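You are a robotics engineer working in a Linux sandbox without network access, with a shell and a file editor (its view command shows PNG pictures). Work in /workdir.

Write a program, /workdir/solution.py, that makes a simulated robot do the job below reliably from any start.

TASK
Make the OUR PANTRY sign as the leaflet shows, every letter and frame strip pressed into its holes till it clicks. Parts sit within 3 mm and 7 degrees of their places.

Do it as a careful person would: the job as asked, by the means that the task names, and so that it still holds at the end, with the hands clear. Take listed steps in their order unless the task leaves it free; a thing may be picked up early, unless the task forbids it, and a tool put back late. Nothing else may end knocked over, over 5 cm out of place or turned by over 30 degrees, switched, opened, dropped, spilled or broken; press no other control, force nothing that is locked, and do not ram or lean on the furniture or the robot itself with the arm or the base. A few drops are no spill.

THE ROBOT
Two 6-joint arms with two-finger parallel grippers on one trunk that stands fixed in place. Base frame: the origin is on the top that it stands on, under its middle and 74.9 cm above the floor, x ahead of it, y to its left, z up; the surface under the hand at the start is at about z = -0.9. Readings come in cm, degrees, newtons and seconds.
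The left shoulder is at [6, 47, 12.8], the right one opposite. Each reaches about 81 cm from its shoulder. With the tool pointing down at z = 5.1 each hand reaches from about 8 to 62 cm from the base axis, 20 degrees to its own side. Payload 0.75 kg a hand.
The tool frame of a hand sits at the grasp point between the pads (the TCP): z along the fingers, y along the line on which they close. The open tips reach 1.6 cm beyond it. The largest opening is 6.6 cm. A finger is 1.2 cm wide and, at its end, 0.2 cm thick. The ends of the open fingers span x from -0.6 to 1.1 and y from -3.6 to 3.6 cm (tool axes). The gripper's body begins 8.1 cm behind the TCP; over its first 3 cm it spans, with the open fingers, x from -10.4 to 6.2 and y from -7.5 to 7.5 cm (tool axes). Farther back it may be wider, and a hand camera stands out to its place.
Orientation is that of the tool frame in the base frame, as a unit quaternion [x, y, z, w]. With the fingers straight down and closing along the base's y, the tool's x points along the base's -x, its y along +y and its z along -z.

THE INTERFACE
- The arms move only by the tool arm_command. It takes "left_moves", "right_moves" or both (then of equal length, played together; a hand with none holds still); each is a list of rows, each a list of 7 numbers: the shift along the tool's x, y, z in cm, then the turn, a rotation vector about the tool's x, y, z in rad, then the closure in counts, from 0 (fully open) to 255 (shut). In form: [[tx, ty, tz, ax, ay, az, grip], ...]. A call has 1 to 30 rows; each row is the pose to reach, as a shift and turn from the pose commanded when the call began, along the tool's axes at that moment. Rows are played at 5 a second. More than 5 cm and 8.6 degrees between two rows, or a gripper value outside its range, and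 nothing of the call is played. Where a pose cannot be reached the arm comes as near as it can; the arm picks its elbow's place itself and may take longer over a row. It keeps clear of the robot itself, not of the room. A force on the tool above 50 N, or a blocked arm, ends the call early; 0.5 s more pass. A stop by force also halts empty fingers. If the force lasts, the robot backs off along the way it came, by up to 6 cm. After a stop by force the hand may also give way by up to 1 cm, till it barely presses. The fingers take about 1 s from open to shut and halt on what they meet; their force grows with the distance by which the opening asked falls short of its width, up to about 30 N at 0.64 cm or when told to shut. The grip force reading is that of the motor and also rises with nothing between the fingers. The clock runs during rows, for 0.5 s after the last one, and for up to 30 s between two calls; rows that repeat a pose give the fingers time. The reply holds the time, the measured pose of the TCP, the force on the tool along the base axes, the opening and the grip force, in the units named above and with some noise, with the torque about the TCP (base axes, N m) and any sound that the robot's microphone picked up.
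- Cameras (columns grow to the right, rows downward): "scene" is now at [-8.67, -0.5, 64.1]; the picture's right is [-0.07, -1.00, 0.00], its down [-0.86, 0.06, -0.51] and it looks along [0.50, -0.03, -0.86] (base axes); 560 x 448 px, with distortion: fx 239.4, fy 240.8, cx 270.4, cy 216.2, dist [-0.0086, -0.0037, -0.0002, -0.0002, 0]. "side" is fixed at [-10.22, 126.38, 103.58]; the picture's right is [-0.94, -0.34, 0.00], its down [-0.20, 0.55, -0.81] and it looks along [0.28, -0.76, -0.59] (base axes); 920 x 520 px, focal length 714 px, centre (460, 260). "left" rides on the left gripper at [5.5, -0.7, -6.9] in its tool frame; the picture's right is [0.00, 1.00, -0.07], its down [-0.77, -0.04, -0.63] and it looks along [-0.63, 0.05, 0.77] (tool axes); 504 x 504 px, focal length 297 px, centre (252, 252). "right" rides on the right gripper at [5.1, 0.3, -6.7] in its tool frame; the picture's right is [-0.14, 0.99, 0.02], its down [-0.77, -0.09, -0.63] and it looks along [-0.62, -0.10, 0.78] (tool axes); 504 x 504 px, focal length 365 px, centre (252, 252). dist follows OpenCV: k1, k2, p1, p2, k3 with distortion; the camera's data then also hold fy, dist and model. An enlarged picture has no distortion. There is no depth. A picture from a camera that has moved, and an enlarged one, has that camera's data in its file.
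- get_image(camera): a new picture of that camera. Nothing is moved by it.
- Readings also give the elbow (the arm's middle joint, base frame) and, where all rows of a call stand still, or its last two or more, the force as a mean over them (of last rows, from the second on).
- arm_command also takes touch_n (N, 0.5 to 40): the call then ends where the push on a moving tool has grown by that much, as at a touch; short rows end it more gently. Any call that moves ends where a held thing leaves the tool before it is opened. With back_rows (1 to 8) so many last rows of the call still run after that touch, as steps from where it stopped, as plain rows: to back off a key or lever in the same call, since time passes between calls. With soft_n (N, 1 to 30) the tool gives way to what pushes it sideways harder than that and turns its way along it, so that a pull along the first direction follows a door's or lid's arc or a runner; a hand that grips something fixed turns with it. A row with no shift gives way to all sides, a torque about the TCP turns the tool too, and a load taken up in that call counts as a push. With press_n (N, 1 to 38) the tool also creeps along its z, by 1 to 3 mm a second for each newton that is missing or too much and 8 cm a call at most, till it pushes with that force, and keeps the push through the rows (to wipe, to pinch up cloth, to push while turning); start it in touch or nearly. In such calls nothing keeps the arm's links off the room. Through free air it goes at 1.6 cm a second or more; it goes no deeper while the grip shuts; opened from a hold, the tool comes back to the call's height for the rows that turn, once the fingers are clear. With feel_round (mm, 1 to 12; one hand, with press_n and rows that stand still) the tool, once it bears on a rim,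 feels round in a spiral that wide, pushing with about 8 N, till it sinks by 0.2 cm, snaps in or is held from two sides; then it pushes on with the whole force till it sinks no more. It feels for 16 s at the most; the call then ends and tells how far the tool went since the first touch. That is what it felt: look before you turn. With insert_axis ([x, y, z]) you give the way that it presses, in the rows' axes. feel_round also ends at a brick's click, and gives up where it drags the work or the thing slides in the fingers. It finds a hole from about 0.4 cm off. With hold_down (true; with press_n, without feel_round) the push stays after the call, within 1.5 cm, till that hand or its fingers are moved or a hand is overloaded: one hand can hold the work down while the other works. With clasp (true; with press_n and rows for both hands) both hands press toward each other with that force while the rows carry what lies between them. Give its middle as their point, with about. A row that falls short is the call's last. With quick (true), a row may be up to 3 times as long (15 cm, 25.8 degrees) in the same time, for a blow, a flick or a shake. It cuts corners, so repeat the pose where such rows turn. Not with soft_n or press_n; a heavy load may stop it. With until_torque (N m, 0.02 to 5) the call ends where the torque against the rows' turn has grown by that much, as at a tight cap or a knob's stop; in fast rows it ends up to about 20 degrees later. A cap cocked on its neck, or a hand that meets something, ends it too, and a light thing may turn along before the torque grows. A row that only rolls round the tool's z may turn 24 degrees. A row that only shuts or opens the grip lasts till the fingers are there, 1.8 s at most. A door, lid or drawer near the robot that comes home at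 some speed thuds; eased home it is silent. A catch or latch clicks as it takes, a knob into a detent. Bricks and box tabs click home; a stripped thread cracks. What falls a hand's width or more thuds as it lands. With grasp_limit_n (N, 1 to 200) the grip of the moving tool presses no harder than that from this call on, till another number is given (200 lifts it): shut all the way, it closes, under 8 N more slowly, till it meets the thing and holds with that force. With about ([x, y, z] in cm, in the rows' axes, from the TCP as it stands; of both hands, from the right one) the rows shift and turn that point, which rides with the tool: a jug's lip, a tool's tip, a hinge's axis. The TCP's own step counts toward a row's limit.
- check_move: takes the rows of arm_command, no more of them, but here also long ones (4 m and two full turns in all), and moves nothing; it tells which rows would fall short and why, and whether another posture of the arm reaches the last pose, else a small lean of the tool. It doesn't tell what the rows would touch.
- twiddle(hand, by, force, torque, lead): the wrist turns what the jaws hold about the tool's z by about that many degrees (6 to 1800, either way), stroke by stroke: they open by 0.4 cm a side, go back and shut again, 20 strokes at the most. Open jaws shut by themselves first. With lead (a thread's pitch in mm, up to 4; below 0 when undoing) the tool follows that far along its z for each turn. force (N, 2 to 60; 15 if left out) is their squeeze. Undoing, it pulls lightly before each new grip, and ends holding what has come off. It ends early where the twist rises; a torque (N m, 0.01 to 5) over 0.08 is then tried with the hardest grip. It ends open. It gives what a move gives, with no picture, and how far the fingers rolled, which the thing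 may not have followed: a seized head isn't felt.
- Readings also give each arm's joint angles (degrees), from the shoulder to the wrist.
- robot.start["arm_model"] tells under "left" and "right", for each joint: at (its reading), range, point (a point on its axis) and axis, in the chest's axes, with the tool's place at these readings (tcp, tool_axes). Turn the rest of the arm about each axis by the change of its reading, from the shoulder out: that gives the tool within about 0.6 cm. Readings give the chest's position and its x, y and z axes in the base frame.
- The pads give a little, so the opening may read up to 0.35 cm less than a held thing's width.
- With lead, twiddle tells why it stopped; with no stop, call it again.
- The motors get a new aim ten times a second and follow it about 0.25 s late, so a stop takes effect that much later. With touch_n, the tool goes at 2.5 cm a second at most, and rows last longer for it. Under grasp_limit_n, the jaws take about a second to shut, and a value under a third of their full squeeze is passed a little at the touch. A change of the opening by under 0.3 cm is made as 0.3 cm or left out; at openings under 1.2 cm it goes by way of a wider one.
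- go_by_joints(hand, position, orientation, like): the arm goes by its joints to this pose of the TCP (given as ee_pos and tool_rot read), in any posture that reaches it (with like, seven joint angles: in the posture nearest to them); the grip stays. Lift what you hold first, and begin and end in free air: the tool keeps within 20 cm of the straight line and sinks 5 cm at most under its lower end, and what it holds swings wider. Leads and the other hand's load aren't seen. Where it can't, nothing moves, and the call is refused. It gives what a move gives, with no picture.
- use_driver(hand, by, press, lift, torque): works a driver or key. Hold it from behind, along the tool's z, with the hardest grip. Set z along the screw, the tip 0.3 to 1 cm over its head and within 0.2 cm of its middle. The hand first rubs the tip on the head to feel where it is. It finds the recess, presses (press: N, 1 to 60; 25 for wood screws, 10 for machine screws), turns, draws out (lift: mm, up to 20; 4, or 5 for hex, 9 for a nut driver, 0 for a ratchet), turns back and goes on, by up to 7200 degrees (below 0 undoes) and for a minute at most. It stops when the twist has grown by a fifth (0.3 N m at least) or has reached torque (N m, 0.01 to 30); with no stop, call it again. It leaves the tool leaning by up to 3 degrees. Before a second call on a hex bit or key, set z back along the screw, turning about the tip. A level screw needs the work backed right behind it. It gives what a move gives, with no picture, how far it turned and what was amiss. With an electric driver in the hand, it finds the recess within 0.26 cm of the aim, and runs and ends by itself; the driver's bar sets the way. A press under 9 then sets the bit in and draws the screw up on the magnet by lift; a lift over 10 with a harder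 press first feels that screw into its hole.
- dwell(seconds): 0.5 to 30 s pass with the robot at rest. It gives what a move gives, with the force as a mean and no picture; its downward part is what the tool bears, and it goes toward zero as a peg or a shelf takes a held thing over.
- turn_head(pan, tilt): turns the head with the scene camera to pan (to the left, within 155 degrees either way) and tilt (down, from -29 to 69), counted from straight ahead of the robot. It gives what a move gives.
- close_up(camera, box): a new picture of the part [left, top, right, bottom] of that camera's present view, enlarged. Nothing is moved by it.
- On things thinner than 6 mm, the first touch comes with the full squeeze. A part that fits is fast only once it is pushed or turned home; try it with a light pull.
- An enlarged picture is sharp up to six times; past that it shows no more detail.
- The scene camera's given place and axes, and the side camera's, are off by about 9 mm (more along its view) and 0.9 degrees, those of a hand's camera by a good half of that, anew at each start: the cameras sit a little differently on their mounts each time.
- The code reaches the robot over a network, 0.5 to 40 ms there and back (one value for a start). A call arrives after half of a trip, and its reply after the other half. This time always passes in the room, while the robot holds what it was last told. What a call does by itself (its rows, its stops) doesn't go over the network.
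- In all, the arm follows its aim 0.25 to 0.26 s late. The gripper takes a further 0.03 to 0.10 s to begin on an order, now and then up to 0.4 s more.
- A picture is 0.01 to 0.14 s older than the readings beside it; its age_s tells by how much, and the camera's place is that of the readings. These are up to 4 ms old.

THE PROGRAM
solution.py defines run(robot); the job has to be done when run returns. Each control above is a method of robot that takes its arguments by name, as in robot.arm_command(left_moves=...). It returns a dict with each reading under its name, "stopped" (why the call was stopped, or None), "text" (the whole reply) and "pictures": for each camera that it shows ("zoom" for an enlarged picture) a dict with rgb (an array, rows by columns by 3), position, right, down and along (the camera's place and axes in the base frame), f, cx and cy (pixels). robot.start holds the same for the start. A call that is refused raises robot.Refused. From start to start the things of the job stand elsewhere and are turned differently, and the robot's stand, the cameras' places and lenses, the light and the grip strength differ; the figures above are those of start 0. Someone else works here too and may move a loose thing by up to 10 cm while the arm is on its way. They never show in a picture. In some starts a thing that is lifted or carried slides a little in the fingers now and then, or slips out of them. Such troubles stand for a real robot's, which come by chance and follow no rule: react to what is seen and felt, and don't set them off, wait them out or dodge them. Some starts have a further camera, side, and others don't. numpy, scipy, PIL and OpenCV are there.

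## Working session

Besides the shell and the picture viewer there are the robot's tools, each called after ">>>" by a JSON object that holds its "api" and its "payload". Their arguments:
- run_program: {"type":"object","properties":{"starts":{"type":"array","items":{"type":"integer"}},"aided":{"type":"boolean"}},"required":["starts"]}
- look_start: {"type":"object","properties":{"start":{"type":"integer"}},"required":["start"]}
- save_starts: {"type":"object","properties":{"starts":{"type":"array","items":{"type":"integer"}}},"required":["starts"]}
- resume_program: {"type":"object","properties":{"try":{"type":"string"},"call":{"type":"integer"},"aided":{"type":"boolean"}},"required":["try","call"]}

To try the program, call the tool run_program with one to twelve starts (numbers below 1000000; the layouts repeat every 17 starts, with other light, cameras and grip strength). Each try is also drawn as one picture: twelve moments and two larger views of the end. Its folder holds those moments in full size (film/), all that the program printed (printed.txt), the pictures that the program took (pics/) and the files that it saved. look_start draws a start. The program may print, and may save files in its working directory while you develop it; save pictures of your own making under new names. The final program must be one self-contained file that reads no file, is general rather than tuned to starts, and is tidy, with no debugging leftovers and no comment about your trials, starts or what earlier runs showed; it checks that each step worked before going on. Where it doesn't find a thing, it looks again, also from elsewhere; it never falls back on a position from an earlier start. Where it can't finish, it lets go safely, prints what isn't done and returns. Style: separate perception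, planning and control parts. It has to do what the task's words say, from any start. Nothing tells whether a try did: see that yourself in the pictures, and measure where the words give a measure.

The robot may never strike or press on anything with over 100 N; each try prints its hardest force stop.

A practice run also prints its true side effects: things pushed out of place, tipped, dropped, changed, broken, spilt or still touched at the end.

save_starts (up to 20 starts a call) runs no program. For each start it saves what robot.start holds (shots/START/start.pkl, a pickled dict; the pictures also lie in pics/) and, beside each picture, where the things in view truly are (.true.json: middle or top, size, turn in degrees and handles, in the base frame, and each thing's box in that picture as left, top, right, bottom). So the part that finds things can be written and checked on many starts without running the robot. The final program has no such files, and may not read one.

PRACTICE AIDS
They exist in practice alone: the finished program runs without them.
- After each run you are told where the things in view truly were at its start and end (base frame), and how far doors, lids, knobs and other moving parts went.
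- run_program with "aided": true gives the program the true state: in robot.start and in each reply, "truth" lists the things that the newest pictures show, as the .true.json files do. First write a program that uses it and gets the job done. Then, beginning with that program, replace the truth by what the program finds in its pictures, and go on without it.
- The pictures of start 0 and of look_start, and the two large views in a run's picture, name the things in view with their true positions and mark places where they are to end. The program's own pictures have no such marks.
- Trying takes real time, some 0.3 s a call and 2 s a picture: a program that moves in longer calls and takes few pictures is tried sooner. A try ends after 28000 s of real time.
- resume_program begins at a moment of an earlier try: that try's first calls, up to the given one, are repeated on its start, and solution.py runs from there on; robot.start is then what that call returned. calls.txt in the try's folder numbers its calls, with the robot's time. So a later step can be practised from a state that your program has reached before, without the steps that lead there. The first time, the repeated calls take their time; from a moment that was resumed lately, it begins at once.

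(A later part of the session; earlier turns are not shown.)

```bash
cd /workdir; cat src/11_kit.py; cat src/50_control.py
```

```text
STRIP_SIZES = {'long strip': (33.6, 12.0), 'short strip': (16.66, 5.5)}  # length, peg to middle
STRIP_WIDTH, STRIP_HEIGHT, STRIP_ROUNDING, LETTER_HEIGHT, PEG_LENGTH = 1.6, 1.8, 0.15, 1.4, 0.8
SIGN_SIZE = np.array([33.6, 20.0, 1.3])
HOLDER_HEIGHT = 1.4
HOLE_RADIUS = (0.28, 0.33)  # for letters, for strips
LEAFLET_WIDTH, LEAFLET_LENGTH, LEAFLET_FOOT, LEAFLET_LEAN = 42.0, 29.7, 0.7, 27 * DEG

# The leaflet's steps; each part with its place (x, y, turn in degrees) on the sign.
LEAFLET_STEPS = [
    [('U', 0.02, 3.61, 0), ('R', 4.825, 3.615, 0), ('O', -4.79, 3.64, 0)],
    [('A', -7.01, -3.67, 0), ('N', -2.34, -3.66, 0), ('P', -11.69, -3.73, 0)],
    [('R', 7.075, -3.675, 0), ('T', 2.3, -3.67, 0), ('Y', 11.75, -3.62, 0)],
    [('long strip', 0, 9.2, 0), ('long strip', 0, -9.2, 0)],
    [('short strip', -16, 0, 90), ('short strip', 16, 0, 90)],
]


def lightness(rgb):
    return rgb @ np.float32([0.25, 0.5, 0.25])


def warmth(rgb):
    """A shade in which the grey letters are darker than wood, even than wood in their shadow."""
    return np.maximum(rgb @ np.float32([1.1, 0.2, -0.45]), 0)


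def greenness(rgb):
    """A shade in which the red-brown strips are darker than other wood."""
    return np.maximum(rgb @ np.float32([-0.2, 1.1, 0.1]), 0)


def paleness(rgb):
    """A shade in which paper is lighter than wood, however they are lit."""
    return 200 * (rgb[..., 2] + 5) / (rgb[..., 0] + 10)


@dataclass
class Edges:
    """Points on a body's edges as one eye sees them. Each has the direction, across its edge and the line of
    sight, in which the picture gets lighter, and is either on the body's outline or on a crease."""
    points: np.ndarray
    lighter: np.ndarray
    outline: np.ndarray

    def __getitem__(self, chosen):
        return Edges(self.points[chosen], self.lighter[chosen], self.outline[chosen])

    def __add__(self, other):
        return Edges(np.vstack([self.points, other.points]), np.vstack([self.lighter, other.lighter]),
                     np.r_[self.outline, other.outline])

    def placed(self, pose):
        return Edges(transform(pose, self.points), self.lighter @ pose[:3, :3].T, self.outline)


def across_edges(points, tangents, side, eye):
    """Directions at right angles to the edges and to the lines of sight, toward the given side."""
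    across = unit(np.cross(tangents, eye - points))
    return across * np.sign((across * side).sum(axis=1, keepdims=True))


class Shape:
    """A flat part with two pegs. Its frame lies in its underside, with z up through its face."""

    FIELD_STEP, FIELD_BORDER = 0.025, 3.0

    def __init__(self, kind, scale):
        self.kind, self.is_letter, self.is_strip = kind, kind in LETTER_OUTLINES, kind in STRIP_SIZES
        self.shade, self.rounding = (warmth, 0.0) if self.is_letter else (greenness, STRIP_ROUNDING * scale)
        if self.is_letter:
            loops, pegs, height = LETTER_OUTLINES[kind], LETTER_PEGS[kind], LETTER_HEIGHT
        else:
            length, peg = STRIP_SIZES[kind]
            loops = [np.array([(-1, -1), (1, -1), (1, 1), (-1, 1)]) * (length / 2, STRIP_WIDTH / 2)]
            pegs, height = [(-peg, 0), (peg, 0)], STRIP_HEIGHT
        self.scale, self.height, self.peg_length = scale, height * scale, PEG_LENGTH * scale
        self.loops = [self._oriented(np.array(loop) * scale, k == 0) for k, loop in enumerate(loops)]
        self.half_size = abs(self.loops[0]).max(axis=0)
        self.middle = UP * self.height / 2
        self.pegs = at_height(np.array(pegs) * scale, 0)
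        self.peg_tips = at_height(self.pegs, -self.peg_length)
        self.corners = np.vstack([at_height(self.loops[0], z) for z in (0, self.height)] + [self.peg_tips])
        reversible = kind in 'ON' or not self.is_letter
        self.symmetries = [make_pose(rot_z(k * np.pi)) for k in range(1 + reversible)]
        self._make_field()
        self._make_edges()
        self._make_rests()

    @staticmethod
    def _oriented(loop, outer):
        """The loop run so that the material lies to its left."""
        return loop if (cv2.contourArea(np.float32(loop), True) > 0) == outer else loop[::-1]

    def _make_field(self):
        self._field_origin = -self.half_size - self.FIELD_BORDER
        columns, rows = np.ceil(-2 * self._field_origin / self.FIELD_STEP).astype(int)
        inside = np.zeros((rows, columns), np.uint8)
        loops = [np.int32(np.round((loop - self._field_origin) / self.FIELD_STEP)) for loop in self.loops]
        cv2.fillPoly(inside, loops, 1)
        self._field = self.FIELD_STEP * (cv2.distanceTransform(1 - inside, cv2.DIST_L2, 5)
                                         - cv2.distanceTransform(inside, cv2.DIST_L2, 5))

    def _make_edges(self):
        """Points on the edges, each with its tangent and the normals of the two faces that meet there."""
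        edges = []
        for loop in self.loops:
            starts = at_height(loop, 0)
            ends = np.roll(starts, -1, axis=0)
            tangents = unit(ends - starts)
            normals = np.cross(tangents, UP)
            for k, (start, end, tangent, normal) in enumerate(zip(starts, ends, tangents, normals)):
                count = int(np.clip(round(norm(end - start) / 0.22), 2, 44))
                for share in (np.arange(count) + 0.6) / (count + 0.2):
                    point = start + share * (end - start)
                    edges += [(point + UP * self.height, tangent, UP, normal), (point, tangent, -UP, normal)]
                convex = np.cross(tangents[k - 1], tangent)[2] > 0
                if convex and tangents[k - 1] @ tangent < 0.6:
                    for share in np.linspace(0.2, 0.8, 3 if self.is_letter else 6):
                        edges.append((start + UP * self.height * share, UP, normals[k - 1], normal))
        self._edges = np.swapaxes(edges, 0, 1)

    def edges_from(self, eye, up):
        """The part is darker than its ground, and of two faces of a letter the one that looks up is the lighter."""
        points, tangents, first, second = self._edges
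        facing = [(normal * unit(eye - points)).sum(axis=1) for normal in (first, second)]
        outline, contrast = facing[0] * facing[1] < 0, (first - second) @ up
        seen = outline | ((abs(contrast) > 0.5) & (np.minimum(*facing) > 0.2) & self.is_letter)
        (points, tangents, first, second), outline = self._edges[:, seen], outline[seen]
        side = np.where(outline[:, None], first + second, np.where(contrast[seen, None] > 0, -second, -first))
        edges = Edges(points, across_edges(points, tangents, side, eye), outline)
        cramped = outline & self.hides(points + 0.3 * edges.lighter, eye, 0.0)
        edges.points = points + self.rounding * (edges.lighter - side)
        return edges[~cramped & ~self.hides(points + 0.06 * (first + second), eye, 0.0)]

    def outline_distance(self, points):
        """Signed distance from the outline, in the part's plane; negative inside."""
        beyond = norm(np.maximum(abs(points[..., :2]) + self._field_origin, 0), axis=-1)
        return sample(self._field, (points[..., :2] - self._field_origin) / self.FIELD_STEP) + beyond

    def distance(self, points):
        return np.maximum(self.outline_distance(points), abs(points[..., 2] - self.height / 2) - self.height / 2)

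    def hides(self, points, eye, margin):
        """Whether the part, grown by the margin, stands between each point and the eye."""
        ray = eye - points
        ray[abs(ray) < 1e-9] = 1e-9
        reach = np.r_[self.half_size, self.height / 2] + margin
        near, far = (self.middle - reach - points) / ray, (self.middle + reach - points) / ray
        enter = np.maximum(np.minimum(near, far).max(axis=1), 0)
        leave = np.minimum(np.maximum(near, far).min(axis=1), 1)
        hidden = leave > enter
        if self.is_letter and hidden.any():
            shares = np.linspace(enter[hidden], leave[hidden], 14, axis=1)
            way = points[hidden, None] + shares[..., None] * ray[hidden, None]
            hidden[hidden] = self.outline_distance(way).min(axis=1) < margin
        return hidden

    def _make_rests(self):
        """The poses in which the part rests steadily, face up, on a bare surface at z = 0."""
        rows, columns = np.nonzero(self._field < 0)
        weight = self.middle + at_height(self._field_origin + self.FIELD_STEP * np.r_[columns.mean(), rows.mean()], 0)
        self.rests = []
        for *normal, offset in ConvexHull(self.corners).equations:
            turn = turn_onto(normal, -UP)
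            pose = make_pose(turn, -at_height(turn @ weight, offset))
            corners = transform(pose, self.corners)
            footing = cv2.convexHull(np.float32(corners[corners[:, 2] < 0.04, :2]))
            steady = cv2.pointPolygonTest(footing, (0, 0), True) > 0.21 * transform(pose, weight)[2]
            if steady and turn[2, 2] > 0.92 and all(angle_between(turn[2], rest[2, :3]) > 0.35 for rest in self.rests):
                self.rests.append(pose)


@dataclass(eq=False)
class Part:
    """A body at a pose, with how well the pictures bear it out, the picture in which it was found,
    whether it has been seen from more sides since, and how else a strip may be rolled."""
    shape: object
    pose: np.ndarray
    score: float = 0.0
    view: object = None
    inspected: bool = False
    other_roll: float = 0.0

    @property
    def middle(self):
        return transform(self.pose, self.shape.middle)

    @property
    def foot(self):
        return transform(self.pose, self.shape.corners)[:, 2].min()

    def among(self, parts, reach=1.0):
        """How many of the parts are of this one's kind and at its place."""
        return sum(part.shape is self.shape and norm(part.middle - self.middle) < reach for part in parts)

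    def edges_from(self, eye, others=()):
        """The edges that neither lie behind one of the others nor, if they are outlines, in front of it."""
        edges = self.shape.edges_from(transform(inv(self.pose), eye), self.pose[2, :3]).placed(self.pose)
        for other in others:
            if other is not self:
                beyond = edges.outline[:, None] * (0.1 * edges.lighter + 3 * unit(edges.points - eye))
                edges = edges[~other.hides(edges.points + beyond, eye)]
        return edges

    def hides(self, points, eye, margin=0.12):
        to_part = inv(self.pose)
        return self.shape.hides(transform(to_part, points), transform(to_part, eye), margin)

    def distance(self, points):
        return self.shape.distance(transform(inv(self.pose), points))


def slot_pose(slot, scale):
    _, x, y, turn = slot
    return make_pose(rot_z(turn * DEG), (x * scale, y * scale, 0))


def slot_holes(slot):
    kind = slot[0]
    pegs = LETTER_PEGS.get(kind) or [(side * STRIP_SIZES[kind][1], 0) for side in (-1, 1)]
    return transform(slot_pose(slot, 1.0), at_height(pegs, 0))


SLOTS = [slot for step in LEAFLET_STEPS for slot in step]
SIGN_HOLES = np.vstack([slot_holes(slot) for slot in SLOTS])


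class Board:
    """The sign with the parts that sit on it. Its frame lies in the middle of its face, with x along the words."""

    shade, is_strip = staticmethod(lightness), False

    def __init__(self, scale):
        self.scale, self.half_size, self.middle = scale, SIGN_SIZE[:2] * scale / 2, np.zeros(3)
        self.seated = {}
        corners = at_height(np.array([(-1, -1), (1, -1), (1, 1), (-1, 1), (-1, -1)]) * self.half_size, 0)
        rim = [(point, np.cross(UP, unit(b - a))) for a, b in zip(corners, corners[1:])
               for point in np.linspace(a, b, 42)[1:-1]]
        rays = [rot_z(k * np.pi / 6)[:, 0] for k in range(12)]
        holes = [((hole + ray * HOLE_RADIUS[slot[0] in STRIP_SIZES]) * scale, ray)
                 for slot in SLOTS for hole in slot_holes(slot) for ray in rays]
        self._points, self._lighter = np.swapaxes(rim + holes, 0, 1)

    def edges_from(self, eye, up):
        lighter = across_edges(self._points, np.cross(self._lighter, UP), self._lighter, eye)
        edges, parts = Edges(self._points, lighter, np.ones(len(lighter), bool)), list(self.seated.values())
        for part in parts:
            edges = edges[~part.hides(edges.points, eye)]
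        return sum((part.edges_from(eye, parts) for part in parts), edges)

    def distance(self, points):
        return np.maximum((abs(points[..., :2]) - self.half_size).max(axis=-1), points[..., 2])


class Leaflet:
    """The leaflet on its stand. Its frame lies in the middle of its foot, with x toward its back."""

    middle, half_size = np.zeros(3), np.array([12, LEAFLET_WIDTH / 2])
    shade, is_strip = staticmethod(paleness), False
    SLOPE = rot_y(LEAFLET_LEAN)

    def edges_from(self, eye, up):
        """Its foot and the lower part of its sides; the paper is paler than the table."""
        _, across, up = self.SLOPE.T
        edges = [(across * y, across, up) for y in np.linspace(-1, 1, 50) * (LEAFLET_WIDTH / 2 - 0.5)]
        edges += [(across * side * LEAFLET_WIDTH / 2 + up * rise, up, -side * across)
                  for side in (-1, 1) for rise in np.linspace(0.5, 6, 20)]
        points, tangents, inward = np.swapaxes(edges, 0, 1)
        return Edges(points, across_edges(points, tangents, inward, eye), np.ones(len(points), bool))

    def distance(self, points):
        behind, across, up = np.moveaxis(points @ self.SLOPE, -1, 0)
        outside = np.array([-behind, abs(across) - LEAFLET_WIDTH / 2, up - LEAFLET_LENGTH])
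        return norm(np.maximum(outside, 0), axis=0) + np.minimum(outside.max(axis=0), 0)


class Bench:
    """What is known of the things on the table."""

    def __init__(self, sign_pose, scale):
        self.scale, self.table = scale, sign_pose[2, 3] - SIGN_SIZE[2] * scale
        self.holder_top = self.table + HOLDER_HEIGHT * scale
        self.shapes = {kind: Shape(kind, scale) for kind in [*LETTER_OUTLINES, *STRIP_SIZES]}
        self.sign, self.leaflet = Part(Board(scale), sign_pose), None
        self.loose, self.holder_marks = [], []
        self.mirages = []  # what looked like a part from afar, but not from near by

    def part_in(self, slot):
        return Part(self.shapes[slot[0]], self.goals(slot)[0])

    @property
    def seated(self):
        return [self.part_in(slot) for slot in self.sign.shape.seated]

    @property
    def open_slots(self):
        return [slot for slot in SLOTS if slot not in self.sign.shape.seated]

    @property
    def lacking(self):
        """How many parts of each kind are still to be found."""
        return Counter(slot[0] for slot in self.open_slots) - Counter(part.shape.kind for part in self.loose)

    def beyond_rim(self, points):
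        """How far points lie outside the sign's outline; negative inside."""
        return (abs(transform(inv(self.sign.pose), points)[..., :2]) - self.sign.shape.half_size).max(axis=-1)

    def intrusion(self, part, others):
        """How deep, beyond what a slight error explains, a part would stick in the table, the sign or other parts."""
        corners = transform(part.pose, part.shape.corners[:-2])
        gaps = [corners[:, 2] - self.table, *(thing.distance(corners) for thing in [self.sign, *others])]
        return max(-np.min(gaps) - 0.25, 0)

    def goals(self, slot):
        return [self.sign.pose @ slot_pose(slot, self.scale) @ turn for turn in self.shapes[slot[0]].symmetries]

    def seat(self, slot):
        self.sign.shape.seated[slot] = Part(self.shapes[slot[0]], slot_pose(slot, self.scale))

    def unseat(self, slot):
        del self.sign.shape.seated[slot]

    def others(self, part):
        return [other for other in self.loose + self.seated if norm(other.middle - part.middle) > 0.3]


# ======================================================================================
# Control
# ======================================================================================

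ROW_TIME = 0.2


class Link:
    """The robot, with its latest readings and a count of the clicks heard."""

    def __init__(self, robot):
        self.robot, self.readings, self.clicks = robot, robot.start, 0

    def call(self, name, **arguments):
        try:
            reply = getattr(self.robot, name)(**arguments)
        except self.robot.Refused as refusal:
            raise Setback(f'{name} was refused: {refusal}') from refusal
        heard = ' '.join(line for line in reply['text'].splitlines() if line.startswith('heard'))
        self.clicks += heard.count('snap') + heard.count('click')
        if 'left_ee_pos' in reply:
            self.readings = reply
            extra = [l for l in reply['text'].split('\n') if not l.startswith(('t:', 'left_', 'right_', 'chest', 'head ', 'left joints allow', 'right joints allow', 'stops so far'))]  # DEBUG
            if extra or reply['stopped']: print('   !!', extra, reply['stopped'])  # DEBUG
        return reply


class Lag:
    """Learns how far each soft joint comes to rest from its command, by its load and its heading."""

    SAG = np.array([0, 1.3, 0.45, 0.35, 0.35, 0]) * DEG
    FRICTION = np.array([0.11, 0.7, 0.42, 0.17, 0.18, 0.2]) * DEG
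    SCATTER = np.array([0.08, 0.13, 0.14, 0.12, 0.13, 0.12]) * DEG

    def __init__(self):
        self.weights = np.column_stack([self.SAG, -self.FRICTION, np.zeros((6, 2))])
        spread = np.column_stack([self.SAG * 0.5, np.outer(self.FRICTION, [0.4, 0.3, 0.3])])
        self.covariance = np.array([np.diag(row ** 2) for row in spread])

    @staticmethod
    def _features(load, heading):
        return np.column_stack([load, heading, heading * abs(load), np.ones(6)])

    def expected(self, load, heading):
        return (self.weights * self._features(load, heading)).sum(axis=1)

    def learn(self, load, heading, miss, travel):
        features = self._features(load, heading)
        for joint in np.flatnonzero(heading):
            covariance, row = self.covariance[joint], features[joint]
            covariance += np.diag([0, 1, 0, 1]) * (self.FRICTION[joint] * (0.04 + min(travel / 200, 0.1))) ** 2
            gain = covariance @ row / (row @ covariance @ row + self.SCATTER[joint] ** 2)
            self.weights[joint] += gain * np.clip(miss[joint], -DEG, DEG)
            covariance -= np.outer(gain, row @ covariance)


class Arm:
    """Moves one arm along paths of joint readings, making up for its sag and friction."""

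    DEAD_BAND = np.array([0.06, 0.1, 0.08, 0.12, 0.12, 0.15]) * DEG  # a joint nearer its aim is left alone
    GIVE = np.array([0.15, 0.15, 0.2, 0.6, 0.6, 0.6]) * DEG / 100  # for each N cm

    def __init__(self, link, kinematics):
        self.link, self.kinematics, self.hand = link, kinematics, kinematics.hand
        self.lag, self.opening = Lag(), FULL_GAP
        self._lose_track()

    @property
    def q(self):
        return self.kinematics.joints_in(self.link.readings)

    @property
    def pose(self):
        return self.kinematics.tool_pose(self.q)

    @property
    def gap(self):
        return self.link.readings[self.hand + '_finger_gap']

    @property
    def force(self):
        readings = self.link.readings
        return np.array(readings.get(self.hand + '_mean force', readings[self.hand + '_force']))

    def joints_for(self, pose):
        q = self.kinematics.joints_for(pose, 2 * DEG)
        if q is None:
            raise Setback(f'a pose is out of reach of the {self.hand} hand')
        return q

    def _lose_track(self):
        self.aim, self.tracked = self.q, False
        self.command = self.kinematics.forward(self.aim)

    def jump(self, q):
        """Goes through free air by the robot's own planner, which also fixes the commanded pose."""
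        pose = self.kinematics.forward(q - self.lag.expected(self.kinematics.load(q), np.zeros(6)))
        reply = self.link.call('go_by_joints', hand=self.hand, position=pose[:3, 3].tolist(),
                               orientation=Rotation.from_matrix(pose[:3, :3]).as_quat().tolist())
        self.command, self.aim, self.tracked = pose, q, True
        self._check(reply)

    def _check(self, reply):
        if reply['stopped'] or 'out of reach' in reply['text']:
            self._lose_track()
            raise Setback(f'the {self.hand} arm stopped: {reply["stopped"] or "out of reach"}')

    def _play(self, targets):
        """Plays commanded poses, one a row."""
        grip = float(np.clip(255 * (1 - self.opening / FULL_GAP), 0, 255))
        poses = []
        for pose in targets:
            last = poses[-1] if poses else self.command
            step = difference(pose, last)
            count = int(max(norm(step[:3]) / 4.5, norm(step[3:]) / (7.5 * DEG))) + 1
            poses += [nudged(last, step * (k + 1) / count) for k in range(count)]
        while poses:
            steps = [to_vector(inv(self.command) @ pose) for pose in poses[:30]]
            steps = list(itertools.takewhile(lambda step: norm(step[3:]) < 2.6, steps))
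            reply = self.link.call('arm_command', **{self.hand + '_moves': [[*step.tolist(), grip] for step in steps]})
            self.command, poses = poses[len(steps) - 1], poses[len(steps):]
            self._check(reply)

    def follow(self, path, free=True, push=0.0, rest=1):
        """Follows joint readings row by row; push is added to the commands. In free air it learns its lag."""
        load, reached, heading, commands = self.kinematics.load, self.q, np.zeros(6), []
        travel = 40 * abs(path[-1] - reached)[:5].max()
        for q in path:
            heading = np.where(abs(q - reached) > self.DEAD_BAND, np.sign(q - reached), heading)
            reached = np.where((q - reached) * heading > 0, q, reached)
            commands.append(self.kinematics.forward(q + push - self.lag.expected(load(q), heading)))
        self.aim = path[-1]
        self._play(commands + commands[-1:] * rest)
        if free:
            self.lag.learn(load(self.aim), heading, self.q - self.aim, travel)

    @staticmethod
    def _eased(rows):
        """Shares of a way that takes so many rows at full speed, with a gentle start and end."""
        count = int(np.ceil(rows + min(2 * rows, 1.9)))
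        speeds = np.minimum(np.minimum(np.arange(1, count + 1) / 2, np.arange(count, 0, -1) ** 1.5 / 5), 1)
        return np.cumsum(speeds) / speeds.sum()

    def travel(self, way, speed):
        """Runs through a list of joint readings at an even pace."""
        poses = [self.kinematics.forward(q) for q in way]
        steps = [difference(*pair) for pair in zip(poses[1:], poses)]
        marks = np.cumsum([0] + [max(norm(step[:3]) / speed, norm(step[3:]) / 0.62, 1e-3) for step in steps])
        times = self._eased(marks[-1] / ROW_TIME) * marks[-1]
        self.follow(np.column_stack([np.interp(times, marks, angles) for angles in np.transpose(way)]))

    def glide(self, pose, speed=8.0, **options):
        """Takes the tool to a true pose along a straight line."""
        start = self.kinematics.tool_pose(self.aim)
        step = difference(pose, start)
        rows = max(norm(step[:3]), norm(step[3:]) * 20, 1e-3) / speed / ROW_TIME
        self.follow([self.joints_for(nudged(start, share * step)) for share in self._eased(rows)], **options)

    def shift(self, step):
        self.glide(shifted(self.kinematics.tool_pose(self.aim), step), speed=5, free=False)

    def miss(self, pose, points):
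        """How far points that ride with the tool are from where they would be with the tool at the pose."""
        return transform(self.pose, points) - transform(pose, points)

    def home_in(self, pose, points, tolerance, axis=UP):
        """Comes to a pose along an axis in free air, and corrects till the points are on their line."""
        self.glide(shifted(pose, axis * 0.6))
        for back in (0.25, 0.15, 0.1, 0.05, 0, 0):
            self.glide(shifted(pose, axis * back), speed=3)
            print('   home', back, self.miss(pose, points).ravel())  # DEBUG
            if norm(np.cross(self.miss(pose, points), axis), axis=1).max() < tolerance:
                break

    def set_opening(self, opening):
        self.opening = min(opening, FULL_GAP)
        self._play([self.command] * 2)

    def press(self, point, limit, slide):
        """Presses straight down on a point, harder and harder till a click, and tells whether one came.
        It gives up at the limit of force, or when the tool has sunk by the slide."""
        start, clicks = self.pose, self.link.clicks
        q = self.joints_for(shifted(start, -0.2 * UP))
        force = 7.0
        while self.link.clicks == clicks and force < 1.5 * limit:
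            self.follow([q], free=False, push=-force * self.GIVE * self.kinematics.jacobian(q, point)[2], rest=2)
            print('   press', force, difference(self.pose, start)[:3], self.force)  # DEBUG
            if norm(self.force) > limit - 2 or start[2, 3] - self.pose[2, 3] > slide:
                break
            force += np.clip((limit - norm(self.force)) / 2, 3, 7)
        self.follow([self.q], free=False)
        return self.link.clicks > clicks


def slide_between(arm, goal, load):
    """Lowers a strip that only just fits between two others: one end first, up against its neighbour."""
    ends = transform(load.pose, load.shape.corners)
    height = load.shape.height

    def tool(along, up, pitch):
        return goal @ make_pose(rot_y(pitch * DEG), (along, 0, up)) @ inv(load.pose)

    arm.home_in(tool(-0.4, height + 0.6, 3.2), ends, 0.2)
    for step in ((-0.4, height + 0.05, 3.2), (0.1, height, 3.2), (0.2, height - 0.15, 2), (0.15, height - 0.5, 0)):
        arm.glide(tool(*step), speed=2, free=False)
        print('   slide', step, to_vector(inv(goal) @ arm.pose @ load.pose) * [1, 1, 1, 57, 57, 57], arm.force)  # DEBUG
    arm.glide(tool(0, load.shape.peg_length + 0.2, 0), speed=2, free=False)


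def feel_for_holes(arm, goal, load, height, radius):
    """Circles a held part round its goal and twists it to and fro, while its pegs bear lightly on the sign."""
    lever = norm(np.diff(load.shape.pegs, axis=0))
    path = []
    for angle in np.linspace(0, 4 * np.pi, 21)[1:]:
        reach = radius * min(angle / 2, 1, (4 * np.pi - angle) / 2)
        step = make_pose(rot_z(reach / lever * np.sin(1.5 * angle)), at_height(reach * rot_z(angle)[:, 0], height))
        path.append(arm.joints_for(goal @ step @ inv(load.pose)))
    for stretch in np.array_split(path, 4):
        arm.follow(stretch, free=False, rest=0)
        yield


def lower_pegs(arm, goal, load):
    """Lowers a held part onto its goal, and tells whether its pegs went into their holes."""
    shape, seat, clicks = load.shape, goal @ inv(load.pose), arm.link.clicks
    tips = transform(load.pose, shape.peg_tips)

    def left():
        return arm.miss(seat, tips)[:, 2].mean() * (arm.link.clicks == clicks)

    def descend(heights):
        for height in heights:
            arm.glide(shifted(seat, UP * height), speed=3, free=False)
            print('   down', height, arm.miss(seat, tips).ravel(), arm.force)  # DEBUG
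            if left() > height + (0.42 if left() < shape.peg_length + 0.15 else 1.1):
                break
        return left() < 0.36

    if shape.kind == 'short strip':
        slide_between(arm, goal, load)
    else:
        arm.home_in(shifted(seat, UP * (shape.peg_length + 0.2)), tips, 0.09)
    if descend((0.7, 0.45, 0.2, -0.1)):
        return True
    for radius in (0.25, 0.5):
        if left() < shape.peg_length + 0.6:
            for _ in feel_for_holes(arm, goal, load, 0.1, radius):
                print('   feel', radius, arm.miss(seat, tips).ravel(), arm.force)  # DEBUG
                if left() < 0.42:
                    break
            if descend([-0.1]):
                return True
    return False
```

```bash
cd /workdir; cat dev/hs.py dev/rp.py dev/e10.py dev/build.sh dev/ed.py dev/lg.sh dev/q4.py; sed -n 1,110p src/40_planning.py
```

```text
"""harness: surveys and inspections of recorded runs"""
from rp import *
import re,time
np.set_printoptions(precision=2,suppress=True,linewidth=200)
def seated_at(R,i):
    n=0
    for l in R.lines:
        m=re.match(r'\[(\d+)\] ===== (\(.*\))',l)
        if m and int(m[1])<=i: n=SLOTS.index(eval(m[2]))
    return n
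def survey_at(R,i):
    """i = call number of a stock line"""
    b=Bench(R.cal[0],R.cal[1]); b.leaflet=R.bench.leaflet
    for s in SLOTS[:seated_at(R,i)]: b.seat(s)
    js=[j for j,c in piclist(R.L,1,i+1) if c=='scene'][-3:]; middle,left,right=[R.view(j) for j in js]
    s=fit_part(b.sign,(1,1,.01,.01,.01,3),[middle],reach=.7)
    b.sign.pose=(s if s.score>.8 else find_body(middle,b.sign.shape,b.sign.pose,12,20)).pose
    tiles=[(view,(x,y),12) for x in (20,43) for view,y in ((left,41),(left,19),(middle,0),(right,-19),(right,-41))]
    T={}
    for j in js:
        for t in R.truth(j):
            if 'tilt' in t and ('strip' in t['name'] or 'shaped' in t['name']) and min([norm(p.middle-t['centre']-UP*.4) for p in b.seated]+[9])>.8: T[tuple(t['centre'])]=t
    sg=[t for j in js for t in R.truth(j,'sign board')][0]
    off=b.sign.middle-np.r_[sg['centre'][:2],sg['foot_top_z'][1]]
    T=list(T.values())
    for t in T: t['kind']=t['name'].replace('frame ','') if 'strip' in t['name'] else t['name'][0].upper(); t['at']=t['centre']+off
    T=[t for t in T if min([norm(p.middle-t['at']-UP*.4) for p in b.seated]+[9])>.45]
    return b,tiles,T
def strip_surveys():
    out=[]
    for d in sorted(glob.glob('/workdir/runs/019_*'))+['/workdir/runs/016_start18','/workdir/runs/016_start29']:
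        n=d[-11:].replace('start','').lstrip('0'); R=Run(n); last=None
        for i in R.calls('] stock'):
            if seated_at(R,i)>=9:
                j=[j for j,c in piclist(R.L,1,i+1) if c=='scene'][-3]
                key=np.round([t['centre'] for t in R.truth(j,'frame strip')]).tolist()
                if key!=last: out.append((n,i))
                last=key
    return out
if __name__=='__main__':
    S=strip_surveys() if sys.argv[1] in '01' else [(a.split(':')[0],int(a.split(':')[1])) for a in sys.argv[1:]]
    if sys.argv[1] in '01': S=S[int(sys.argv[1])::2]
    for n,i in S:
        R=Run(n); b,tiles,T=survey_at(R,i); take_stock(b,tiles); out=[]
        for p in b.loose:
            d=min([norm(p.middle[:2]-t['at'][:2]) for t in T if t['kind']==p.shape.kind]+[99])
            out.append('%s%.2f%s'%(p.shape.kind[0],p.score,'' if d<1.6 else '(FALSE %s %.1f)'%(p.middle[:2].round(1),d)))
        miss=[(t['kind'][0],t['at'].round(1)) for t in T if min([norm(p.middle[:2]-t['at'][:2]) for p in b.loose if p.shape.kind==t['kind']]+[99])>1.6]
        print('%s:%d'%(n,i),*out,'MISSING %s'%miss if miss else '',flush=True)
import sys; sys.path.insert(0,'/workdir/dev')
from util import *
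from sol import *
import sol
from mont import mont
class Run:
    def __init__(s,name):
        s.name=name; s.L=load(name); s.cal=c=pickle.load(open(rundir(name)+'/cal.pkl','rb'))
        s.kin={h:Kinematics(s.L[0][2],h) for h in HANDS}
        for h in HANDS: s.kin[h].set_errors(np.r_[c[3][h],np.zeros(21-len(c[3][h]))])
        s.bench=Bench(c[0],c[1]); s.scale=c[1]
        try: s.bench.leaflet=Part(Leaflet(*c[5:]),c[4])
        except TypeError: s.bench.leaflet=Part(Leaflet(LEAFLET_WIDTH/2),c[4])
        s.lines=open(rundir(name)+'/log.txt').read().split('\n')
    def call(s,*a,**k): pic(s.L,s.i); return s.L[s.i][2]
    def at(s,i):
        s.i=i; s.readings=next(s.L[k][2] for k in range(i,-1,-1) if 'left_ee_pos' in s.L[k][2])
    def view(s,i):
        s.at(i); e=Eyes(s,s.kin); cam=s.L[i][1]['camera']
        if cam=='scene':
            v=View(pic(s.L,i),s.cal[2],0.06)
            for h in HANDS: e._cover_arm(v,h)
        else: v,q=e.hand(cam); v.tool=s.kin[cam].tool_pose(q)
        v.cam=cam; return v
    def calls(s,word): return sorted({int(l[1:l.index(']')]) for l in s.lines if word in l and l.startswith('[')})
    def truth(s,i,word=''):
        return [t for t in s.L[i][2].get('truth',[]) if word in t['name']]
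def draw(v,parts,z=2,others=(),crop=False):
    im=cv2.resize(np.uint8(v.rgb[:,:,::-1]),None,fx=z,fy=z,interpolation=cv2.INTER_CUBIC)
    cs,_=cv2.findContours(cv2.resize(v.covered,None,fx=z,fy=z),cv2.RETR_LIST,cv2.CHAIN_APPROX_SIMPLE); cv2.drawContours(im,cs,-1,(255,100,0),1)
    U=[]
    for p in parts:
        e=shown_edges(v,p,others); U.append(v.project(e.points))
        for uv,o in zip(U[-1],e.outline): cv2.circle(im,tuple(np.int32(((uv+.5)*z-.5)*16)),12,(0,255,0) if o else (0,0,255),-1,cv2.LINE_AA,4)
    if crop:
        U=np.vstack(U)*z; c=(U.min(0)+U.max(0))/2; h=(U.max(0)-U.min(0)).max()*.6
        im=cv2.warpAffine(im,np.array([[crop/2/h,0,crop/2-c[0]*crop/2/h],[0,crop/2/h,crop/2-c[1]*crop/2/h]]),(crop,crop),flags=cv2.INTER_AREA)
    return im

# experiment: open the fingers once during each part's carry
_move = Job.move
_done = set()
def _dropping_move(self, arm, q):
    slot = self.bench.open_slots[0] if self.bench and self.bench.open_slots else None
    if not self.carries(arm) or slot in _done:
        return _move(self, arm, q)
    _done.add(slot)
    rng = np.random.default_rng(int(self.link.readings['t'] * 10))
    if rng.random() > (0.33 if self.grip.load.shape.is_letter else 0.8):
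        return _move(self, arm, q)
    way = self.planner.path(arm.hand, arm.aim, q, self.grip.load)
    k = int(rng.choice([2, 6, 10, 13, 16, 18, 20]))
    tilt = rng.random() < 0.15 and self.grip.load.shape.is_letter
    print('DROP', slot[0], k, tilt)
    if tilt:
        arm.travel(way[:k + 1], 14)
        ends = make_pose(position=FINGER_END)
        for _ in range(30):
            axis = rot_z(rng.uniform(0, 6.28))[:, 0]
            pose = nudged(arm.pose @ ends, np.r_[0, 0, 2.0, axis * rng.uniform(45, 75) * DEG]) @ inv(ends)
            j = arm.kinematics.joints_for(pose)
            if j is not None and self.planner.arm_room(arm.hand, j) > 3 and abs(j - arm.aim).max() < 1.6:
                arm.glide(shifted(arm.pose, UP * 2.0)); arm.glide(pose, speed=12)
                break
        arm.set_opening(self.grip.hold.width + 2)
    else:
        call = self.link.call
        def opening_call(name, **a):
            rows = a[arm.hand + '_moves']
            first = max(int(len(rows) * k / 20) - 2, 0)
            for row in rows[first:]:
                row[6] = float(np.clip(255 * (1 - (self.grip.hold.width + 1) / FULL_GAP), 0, 255))
            return call(name, **a)
        self.link.call = opening_call
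        try:
            arm.travel(way[:k + 3], 14)
        finally:
            self.link.call = call
    self.link.call('dwell', seconds=1)
    raise Setback('dropped on purpose')
Job.move = _dropping_move
#!/bin/bash
cd /workdir
cat src/*.py > dev/sol.py
if [ "$1" = final ]; then cat src/*.py | grep -v '# DEBUG$' > solution.py; else cat src/*.py $1 dev/rec.py > solution.py; fi
python3 -m py_compile solution.py
def sub(f,a,b,n=1):
    f='/workdir/src/'+f+'.py'; s=open(f).read(); assert a in s,(f,a); open(f,'w').write(s.replace(a,b) if n==0 else s.replace(a,b,n))
def cut(f,a,b,new):
    f='/workdir/src/'+f+'.py'; s=open(f).read(); i=s.index(a); j=s.index(b,i) if b else len(s); open(f,'w').write(s[:i]+new+s[j:])
#!/bin/bash
# lg.sh run_folder from to [pattern]
awk -F'[][]' -v a=$2 -v b=$3 '($2+0>=a&&$2+0<=b)' /workdir/runs/$1/log.txt | grep -- "${4:-.}" | sed 's/np.float[0-9]*//g; s/  */ /g' | cut -c1-${W:-130}
from hs import *
from p14 import drawhits
n,i,kind=sys.argv[1],int(sys.argv[2]),sys.argv[3]+' strip'
R=Run(n); b,tiles,T=survey_at(R,i); t=[t for t in T if t['kind']==kind][int(sys.argv[4]) if len(sys.argv)>4 else 0]; print(t)
tile=min(tiles,key=lambda x:abs(np.array(x[1])-t['at'][:2]).max()); pl=rough_places(b,b.shapes[kind],tile); print(len(pl))
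for k,p in enumerate(pl):
    d=norm(p.middle[:2]-t['at'][:2])
    if k<6 or d<2.5: print(k,p.middle,round(yaw_of(p.pose)/DEG),round(p.score,2),round(d,1),any(overlap(p,o) for o in b.seated))
for p in sorted(likely_parts(b,[pl]),key=lambda p:-p.score)[:4]: print(p.middle,p.score,b.leaflet.distance(p.middle))
print('leaflet',b.leaflet.pose[:3,3],b.leaflet.distance(np.array([52.1,-11.4,1.8])))
# ======================================================================================
# Planning
# ======================================================================================

HOVER = 3.6  # a part this far over its seat clears all others with its pegs
HANDOVER_COST, SET_DOWN_COST = 8.0, 6.0
TIPPING_LEAN = 49 * DEG


@dataclass(eq=False)
class Hold:
    """A hand's grip on a part: the tool's pose in the part's frame and the width between the fingers."""
    hand: str
    tool: np.ndarray
    width: float
    cost: float


def grips_of(shape):
    """Middle, closing direction, width and cost of each grip, and the direction from which the fingers come."""
    if shape.is_letter:
        return [(np.array([x, y, 0]) * shape.scale + shape.middle, rot_z(turn * DEG)[:, 0], width * shape.scale,
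                 cost, side * UP) for x, y, turn, width, cost in LETTER_GRIPS[shape.kind] for side in (1, -1)]
    return [(shape.middle + (x, 0, 0), rot_x(k * np.pi / 2)[:, 1], (2 * shape.half_size[1], shape.height)[k % 2],
             abs(x) * 0.6 + x ** 2 * shape.half_size[0] / 120, rot_x(k * np.pi / 2)[:, 2])
            for x in (0, -2, 2, -4, 4) for k in range(4)]


def holds_of(shape):
    """Each grip with either hand, either way round, leaning about the closing direction."""
    holds = []
    for (middle, closing, width, cost, above), way, lean in itertools.product(
            grips_of(shape), (1, -1), np.arange(-45, 46, 15) * DEG):
        rotation = np.column_stack([np.cross(above, way * closing), way * closing, -above]) @ rot_y(lean)
        thickness = shape.height if abs(above[2]) > 0.5 else 2 * shape.half_size[1]
        depth = thickness / 2 - 0.38 - 0.4 * abs(np.sin(lean))
        tool = make_pose(rotation, middle - above * depth) @ make_pose(position=-FINGER_END)
        if shape.distance(transform(tool, finger_points(width + 0.3))).min() > 0.04:
            holds += [Hold(hand, tool, width, cost + (lean / (30 * DEG)) ** 2) for hand in HANDS]
    return holds + (face_holds_of(shape) if shape.is_letter else [])


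def face_holds_of(shape):
    """Holds on face and back, from all round and clear of the pegs, for a letter that stands on its edge."""
    places = at_height(grid(*[np.arange(-2.4, 2.5, 0.15)] * 2), shape.height / 2)
    places, holds = places[shape.outline_distance(places) < -0.3], []
    for turn, way in grid(np.arange(0, 360, 30) * DEG, (1, -1)):
        above, aside, _ = rot_z(turn).T
        depths = (shape.corners @ above).max() - places @ above
        clear = np.all([distance_to_segment(places, peg, peg - 5 * above) > 0.9 + 0.3 * depths for peg in shape.pegs], 0)
        costs = np.where(clear, abs(depths - 1.2) + 0.5 * abs(places @ aside), np.inf)
        tool = make_pose(np.column_stack([-way * aside, way * UP, -above]), places[costs.argmin()])
        holds += [Hold(hand, tool @ make_pose(position=-FINGER_END), shape.height, costs.min()) for hand in HANDS]
    return holds


def finger_points(gap):
    """Points on the lower part of both fingers, in the tool frame."""
    sections = np.array([finger_section(back) for back in (0, 0.5, 1.0, 1.6, 2.4)])
    halfway = (sections + np.roll(sections, 1, axis=1)) / 2
    return np.vstack(on_fingers(np.vstack([*sections, *halfway]), gap))


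def stand_off(hand, tool):
    """A pose drawn back from a handover, toward the hand's own side."""
    return shifted(tool, -4 * tool[:3, 2] + (0, 12 * SIDES[hand], 1))


@dataclass
class Route:
    """How a part gets to its slot: the hold to begin with, where that takes the part, and the hold after it."""
    cost: float
    hold: Hold
    target: np.ndarray
    action: str  # 'insert', 'hand over', 'set down' or 'tip over'
    next_hold: Hold = None


class Planner:
    def __init__(self, bench, kinematics):
        self.bench, self.kinematics = bench, kinematics
        self.holds = {shape: holds_of(shape) for shape in bench.shapes.values()}
        self._handovers = {}

    # ----- room -----

    def room(self, balls):
        """The least gap between the balls and the leaflet or the robot's trunk."""
        points = balls[:, :3]
        gaps = [distance_to_segment(points, np.array(a), np.array(b)) - radius for a, b, radius in TRUNK]
        return (np.min([*gaps, self.bench.leaflet.distance(points)], axis=0) - balls[:, 3]).min()

    def arm_room(self, hand, q, gap=FULL_GAP):
        """The room round an arm. Heights are known best, so a gap under the hand's body counts double."""
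        bench, balls = self.bench, self.kinematics[hand].balls(q, gap)
        body = balls[balls[:, 3] > 1.7]
        gaps = body[:, 2] - bench.table
        if (gaps - body[:, 3]).min() < 5:
            things = [bench.sign, *bench.loose, *bench.seated]
            gaps = np.min([gaps, *(thing.distance(body[:, :3]) for thing in things)], axis=0)
        return min(self.room(balls), 2 * (gaps - body[:, 3]).min() - 0.8)

    def rise_to_clear(self, part):
        """How far a part has to be lifted before it is carried."""
        return max(self.bench.holder_top - part.shape.peg_length - part.foot, 0) + HOVER

    def finger_play(self, hold, part, others):
        """How far each finger may open beside the part without meeting its neighbours; 0 if it does not fit."""
        near = [other for other in others if other.distance((part.pose @ hold.tool)[:3, 3]) < 6]
        for play in (0.6, 0.45, 0.3, 0.2):
```

```bash
cd /workdir; sed -n 110,369p src/40_planning.py; cp -r src dev/src_v5
```

```text
        for play in (0.6, 0.45, 0.3, 0.2):
            points = transform(part.pose @ hold.tool, finger_points(hold.width + 2 * play))
            gaps = [other.distance(points).min() for other in [part, self.bench.sign, *near]]
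            if min(*gaps, points[:, 2].min() - part.foot) > 0.45 * play:
                return play
        return 0.0

    def posture_cost(self, hand, tool, gap):
        """How awkward it is for a hand to take a pose, and to rise from there."""
        kinematics = self.kinematics[hand]
        q = kinematics.joints_for(tool)
        outward = at_height(unit(tool[:2, 3] - kinematics.shoulder[:2]) * 0.5, HOVER + 1)
        if q is None or abs(q[5]) > 168 * DEG or kinematics.joints_for(shifted(tool, outward)) is None:
            return np.inf
        room = self.arm_room(hand, q, gap)
        if room < -0.3:
            return np.inf
        return max(2.5 - room, 0) ** 2 + max(55 - q[2] / DEG, 0) / 12 + 0.1 * abs(q[5])

    def hold_cost(self, hold, part, others=None):
        """How awkward the hold is on a part that lies among the others, or is in the air if there are none."""
        tool = part.pose @ hold.tool
        if tool[2, 2] > (-0.5 if others is None else -0.64):
            return np.inf
        cost = self.posture_cost(hold.hand, tool, hold.width + 1)
        play = 0.6 if others is None or np.isinf(cost) else self.finger_play(hold, part, others)
        return cost + 4 * (0.6 - play) if play else np.inf

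    def hold_costs(self, shape, pose, others=None):
        return np.array([self.hold_cost(hold, Part(shape, pose), others) for hold in self.holds[shape]])

    # ----- routes -----

    def _handover_stations(self, shape):
        """Poses of a strip in the air, with the cost of each hold that its hand can come to from its own side."""
        def cost(hold):
            tool = pose @ hold.tool
            if tool[1, 2] * SIDES[hold.hand] > -0.2:
                return np.inf
            return max(self.hold_cost(hold, Part(shape, pose)),
                       self.posture_cost(hold.hand, stand_off(hold.hand, tool), FULL_GAP))

        for turn, roll in grid(np.arange(0, 360, 90), np.arange(0, 360, 45)) * DEG:
            pose = make_pose(rot_z(turn) @ rot_x(roll), (27, 0, self.bench.table + 7.5)) @ make_pose(position=-shape.middle)
            yield pose, np.array([cost(hold) for hold in self.holds[shape]])

    def _bare_spots(self, count=4):
        """Spots on the table or the sign with room for a letter, those best within reach of both arms first."""
        bench = self.bench
        spots = at_height(grid(np.arange(12, 46), np.arange(-16, 17)), bench.sign.pose[2, 3])
        beyond_rim, holes = bench.beyond_rim(spots), transform(bench.sign.pose, SIGN_HOLES * bench.scale)
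        on_sign = (beyond_rim < -3.3) & (cKDTree(holes).query(spots)[0] > 3.5)
        free = on_sign | (beyond_rim > 4.5)
        for part in bench.loose + bench.seated:
            free &= part.distance(spots) > 4.2
        for mark in bench.holder_marks:
            free &= on_sign | (mark.distance(spots) > 7)
        spots[~on_sign, 2] = bench.table
        chosen = []
        for spot in sorted(spots[free], key=lambda spot: max(norm(spot - k.shoulder) for k in self.kinematics.values())):
            if all(norm(spot - other) > 6 for other in chosen) and self.room(np.array([[*spot, 0]])) > 11:
                chosen.append(spot)
        return chosen[:count]

    def _set_down_stations(self, shape):
        """Steady poses of a letter, face up on the bare spots, with the cost of each hold."""
        others = self.bench.loose + self.bench.seated
        for spot, rest, turn in itertools.product(self._bare_spots(), shape.rests, range(0, 360, 45)):
            pose = make_pose(rot_z(turn * DEG), spot) @ rest
            yield pose, self.hold_costs(shape, pose, others) + 10 * (1 - rest[2, 2])

    def _tipping_routes(self, part, start):
        """Routes that turn a fallen letter as far toward face up as a hand can, and let it down on a bare spot."""
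        spots, others = self._bare_spots(2), self.bench.others(part)
        for hold, cost in zip(self.holds[part.shape], start):
            back = -hold.tool[:3, 2]
            if np.isinf(cost) or back[2] > 0.5:
                continue
            upward = back * np.cos(TIPPING_LEAN) + unit(UP - back * back[2]) * np.sin(TIPPING_LEAN)
            for spot, turn in itertools.product(spots, range(0, 360, 30)):
                pose = make_pose(rot_z(turn * DEG) @ turn_onto(upward, UP), spot - UP * min(part.shape.corners @ upward))
                total = cost + self.hold_cost(hold, Part(part.shape, pose), others) + SET_DOWN_COST * (3 - 2 * upward[2])
                yield Route(total, hold, pose, 'tip over')

    def _handover_costs(self, shape):
        """For each two holds, the cost of having both on the part at once."""
        holds = self.holds[shape]
        balls = np.array([hand_balls(hold.tool, hold.width + 2) for hold in holds])
        gaps = np.array([ball_gap(each, balls) for each in balls])
        places = np.array([transform(hold.tool, FINGER_END)[0] for hold in holds])
        hands = np.array([hold.hand for hold in holds])
        fits = (gaps > 2.0) & (abs(places[:, None] - places) > 3.5) & (hands[:, None] != hands)
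        return np.where(fits, HANDOVER_COST + np.maximum(4 - gaps, 0), np.inf)

    def route(self, part, slot, hold=None):
        """The cheapest way of a part into its slot, with up to two changes of hold; None if there is none.
        A hold is given if the part is in a hand already."""
        shape, holds = part.shape, self.holds[part.shape]
        others = self.bench.others(part)
        own = np.array([each.cost for each in holds])
        start = self.hold_costs(shape, part.pose, others) if hold is None else np.where(
            [each is hold for each in holds], 0.0, np.inf)
        goals = self.bench.goals(slot)
        finish = np.array([self.hold_costs(shape, goal, others) for goal in goals]) + own
        turning = np.array([norm(difference(goal, part.pose)[3:]) for goal in goals]) * shape.half_size[0] / 20
        direct = start + finish + turning[:, None]
        goal, first = np.unravel_index(direct.argmin(), direct.shape)
        routes = [Route(direct.min(), holds[first], goals[goal], 'insert')]
        if direct.min() > SET_DOWN_COST + 1:
            routes += self._indirect_routes(part, start + own, finish.min(axis=0), own)
        return min((route for route in routes if np.isfinite(route.cost)), key=lambda route: route.cost, default=None)

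    def _indirect_routes(self, part, start, remaining, own):
        shape, holds = part.shape, self.holds[part.shape]
        if shape.is_letter:
            action, change = 'set down', np.full((len(holds), len(holds)), SET_DOWN_COST)
            stations = list(self._set_down_stations(shape))
            yield from self._tipping_routes(part, start)
        else:
            if shape not in self._handovers:
                self._handovers[shape] = self._handover_costs(shape), list(self._handover_stations(shape))
            action, (change, stations) = 'hand over', self._handovers[shape]
        for _ in range(2):
            after_change = remaining
            for pose, costs in stations:
                onward = change + costs + after_change
                total = costs + onward.min(axis=1)
                first = (start + total).argmin()
                yield Route(start[first] + total[first], holds[first], pose, action, holds[onward[first].argmin()])
                remaining = np.minimum(remaining, total + own)

    def choose(self, slot):
        """The loose part for a slot, with its route. Of two like parts it takes one that has fallen on the sign,
        or else the one that suits both slots best."""
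        parts = [part for part in self.bench.loose if part.shape.kind == slot[0]]
        twins = [other for other in self.bench.open_slots if other[0] == slot[0] and other != slot]
        options = []
        for part in parts:
            route = self.route(part, slot)
            later = [self.route(other, twin) for other in parts if other is not part for twin in twins]
            in_the_way = self.bench.beyond_rim(part.middle) < 2
            if route:
                cost = route.cost + sum(each.cost if each else 100 for each in later) - 30 * in_the_way
                options.append((cost, part, route))
        if not options:
            raise Setback(f'no hand can bring a {slot[0]} to its place' if parts else f'no {slot[0]} is in sight')
        return min(options, key=lambda option: option[0])[1:]

    # ----- paths -----

    def path(self, hand, start, end, load=None):
        """Joint readings from one posture to another, clear of the leaflet and the trunk.
        The load is a part with its pose in the tool frame."""
        kinematics = self.kinematics[hand]
        carried = on_fingers(FINGER_END, FULL_GAP) if load is None else transform(load.pose, np.vstack(
            [load.shape.corners * (share, 1, 1) for share in (1, 0.66, 0.33, 0)]))

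        def room(q):
            points = transform(kinematics.tool_pose(q), carried)
            return min(self.arm_room(hand, q), self.room(np.column_stack([points, np.zeros(len(points))])))

        shares = np.linspace(0, 1, 21)
        wanted = np.minimum(np.minimum(room(start) + 6 * shares, room(end) + 6 * shares[::-1]) - 0.2, 2.0)
        bulges = sorted(grid((0, -4, 4, -9, 9), (0, 8 * kinematics.side), (0, 5, 12)), key=norm)
        options = []
        for bulge, timing in itertools.product(bulges, (0, 1, -1)):
            way = self._way(kinematics, start, end, shares, carried, bulge, timing)
            if way is not None:
                options.append((min(room(q) - least for q, least in zip(way, wanted)), way))
                if options[-1][0] >= 0:
                    return way
        spare, way = max(options, key=lambda option: option[0], default=(-np.inf, None))
        if spare < -1.2:
            raise Setback(f'no free path for the {hand} hand')
        return way

    @staticmethod
    def _way(kinematics, start, end, shares, carried, bulge, timing):
        """The tool turns as if the joints moved evenly, while what it carries keeps to a level, bulged line."""
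        def anchor(tool):
            points = transform(tool, carried)
            return at_height(points.mean(axis=0), points[:, 2].min())

        first, last = anchor(kinematics.tool_pose(start)), anchor(kinematics.tool_pose(end))
        way = [start]
        for share in shares[1:-1]:
            even = start + (share + timing * share * (1 - share)) * (end - start)
            tool = kinematics.tool_pose(even)
            shift = first + share * (last - first) + np.sin(np.pi * share) * bulge - anchor(tool)
            reached = (kinematics.joints_for(shifted(tool, shift * (part, part, 1))) for part in (1, 0.7, 0.35, 0))
            way.append(next((q for q in reached if q is not None), None))
            if way[-1] is None or abs(way[-1] - way[-2]).max() > 45 * DEG:
                return None
        return np.array(way + [end])

    # ----- looking and pressing -----

    def viewpoint(self, hand, point, direction, distance):
        """Joints with which the hand's camera sees a point from a direction, clear of its fingers; or None."""
        kinematics, options = self.kinematics[hand], []
        for turn, lean in grid(np.arange(0, 360, 30), (0, 12, 24)) * DEG:
            sight = rot_y(-lean)[:, 2]
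            upright = rot_z(turn) @ DOWN
            rotation = turn_onto(upright @ sight, -direction) @ upright
            tool = make_pose(rotation, point + distance * direction - rotation @ kinematics.mount[:3, 3])
            q = kinematics.joints_for(tool)
            if q is not None and abs(q[5]) < 160 * DEG and self.arm_room(hand, q) > 2.5:
                options.append((3 * rotation[2, 2] + 0.2 * abs(q[5]) - 2 * lean, q))
        return min(options, key=lambda option: option[0], default=(0, None))[1]

    def press(self, part, point, busy_hand):
        """How to press on a point of a seated part with the finger ends, as a hold; None if no hand gets there."""
        options = []
        for turn, lean in grid(np.arange(0, 360, 30), (0, -15, 15, -30, 30, 45)) * DEG:
            tool, opening, cost = press_site(part.shape, rot_z(turn) @ DOWN @ rot_y(lean), point)
            for hand in HANDS:
                options.append(Hold(hand, tool, opening, 2 * cost + (lean / (20 * DEG)) ** 2 + (hand != busy_hand)
                                    + self.posture_cost(hand, part.pose @ tool, opening)))
        return min((hold for hold in options if np.isfinite(hold.cost)), key=lambda hold: hold.cost, default=None)

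    def calibration_postures(self, hand, view, count):
        """Widely differing postures in which the hand's camera (the view, in the tool frame) sees most holes."""
        kinematics, sign = self.kinematics[hand], self.bench.sign.pose
        holes, random, postures = transform(sign, SIGN_HOLES * self.bench.scale), np.random.default_rng(1), []
        for _ in range(2500):
            place = np.array([random.uniform(18, 42), 0, self.bench.table + random.uniform(9, 19)])
            place[1] = random.uniform(*sorted((sign[1, 3] - 10 * kinematics.side, 28 * kinematics.side)))
            aim = sign[:3, 3] + random.normal(0, 5, 3) - place
            tool = make_pose(rot_z(np.arctan2(aim[1], aim[0])) @ DOWN @ rot_y(random.uniform(-22, 22) * DEG)
                             @ rot_x(random.uniform(-18, 18) * DEG), place)
            q = kinematics.joints_for(tool)
            if q is None or q[2] < 38 * DEG or q[4] > 115 * DEG or abs(q[5]) > 160 * DEG:
                continue
            local, steepness = transform(inv(tool), holes), unit(transform(tool, view.eye) - holes)[:, 2]
            plain = 2 * HOLE_RADIUS[0] * steepness * view.pixels_per_cm(local) > 3.0
            if (view.shows(view.project(local), 25) & plain).sum() >= 14 and self.arm_room(hand, q) > 5:
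                postures.append(q)
        if len(postures) < count:
            raise Setback(f'the {hand} camera cannot get a view of the sign')
        scaled = np.array(postures) / np.std(postures, axis=0)
        chosen = [norm(scaled - scaled.mean(axis=0), axis=1).argmin()]
        while len(chosen) < count:
            chosen.append(np.min([norm(scaled - scaled[k], axis=1) for k in chosen], axis=0).argmax())
        return sorted((postures[k] for k in chosen), key=lambda q: q[5])


def press_site(shape, rotation, point):
    """The tool's pose (in the part's frame) and opening at which both finger ends bear on the part's face,
    as evenly as may be round a point, and how far that falls short."""
    ends = finger_section(0)[1:3] * (1, 0, 1) @ rotation.T
    end = ends.mean(axis=0) if abs(rotation[2, 0]) < 0.1 else ends[ends[:, 2].argmin()]
    steps = np.arange(-2, 2.01, 0.1)
    options = grid(steps, steps, np.r_[0, np.arange(1.3, 4, 0.2)])
    middles, half_gaps = at_height(point[:2] + options[:, :2], shape.height), options[:, 2:] / 2 * rotation[:, 1]
    inside = np.min([-shape.outline_distance(middles + side * half_gaps) for side in (-1, 1)], axis=0)
    costs = norm(options[:, :2], axis=1) + 0.05 * options[:, 2] + 8 * np.maximum(0.45 - inside, 0)
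    best = costs.argmin()
    return make_pose(rotation, middles[best] - end), options[best, 2], costs[best]
```

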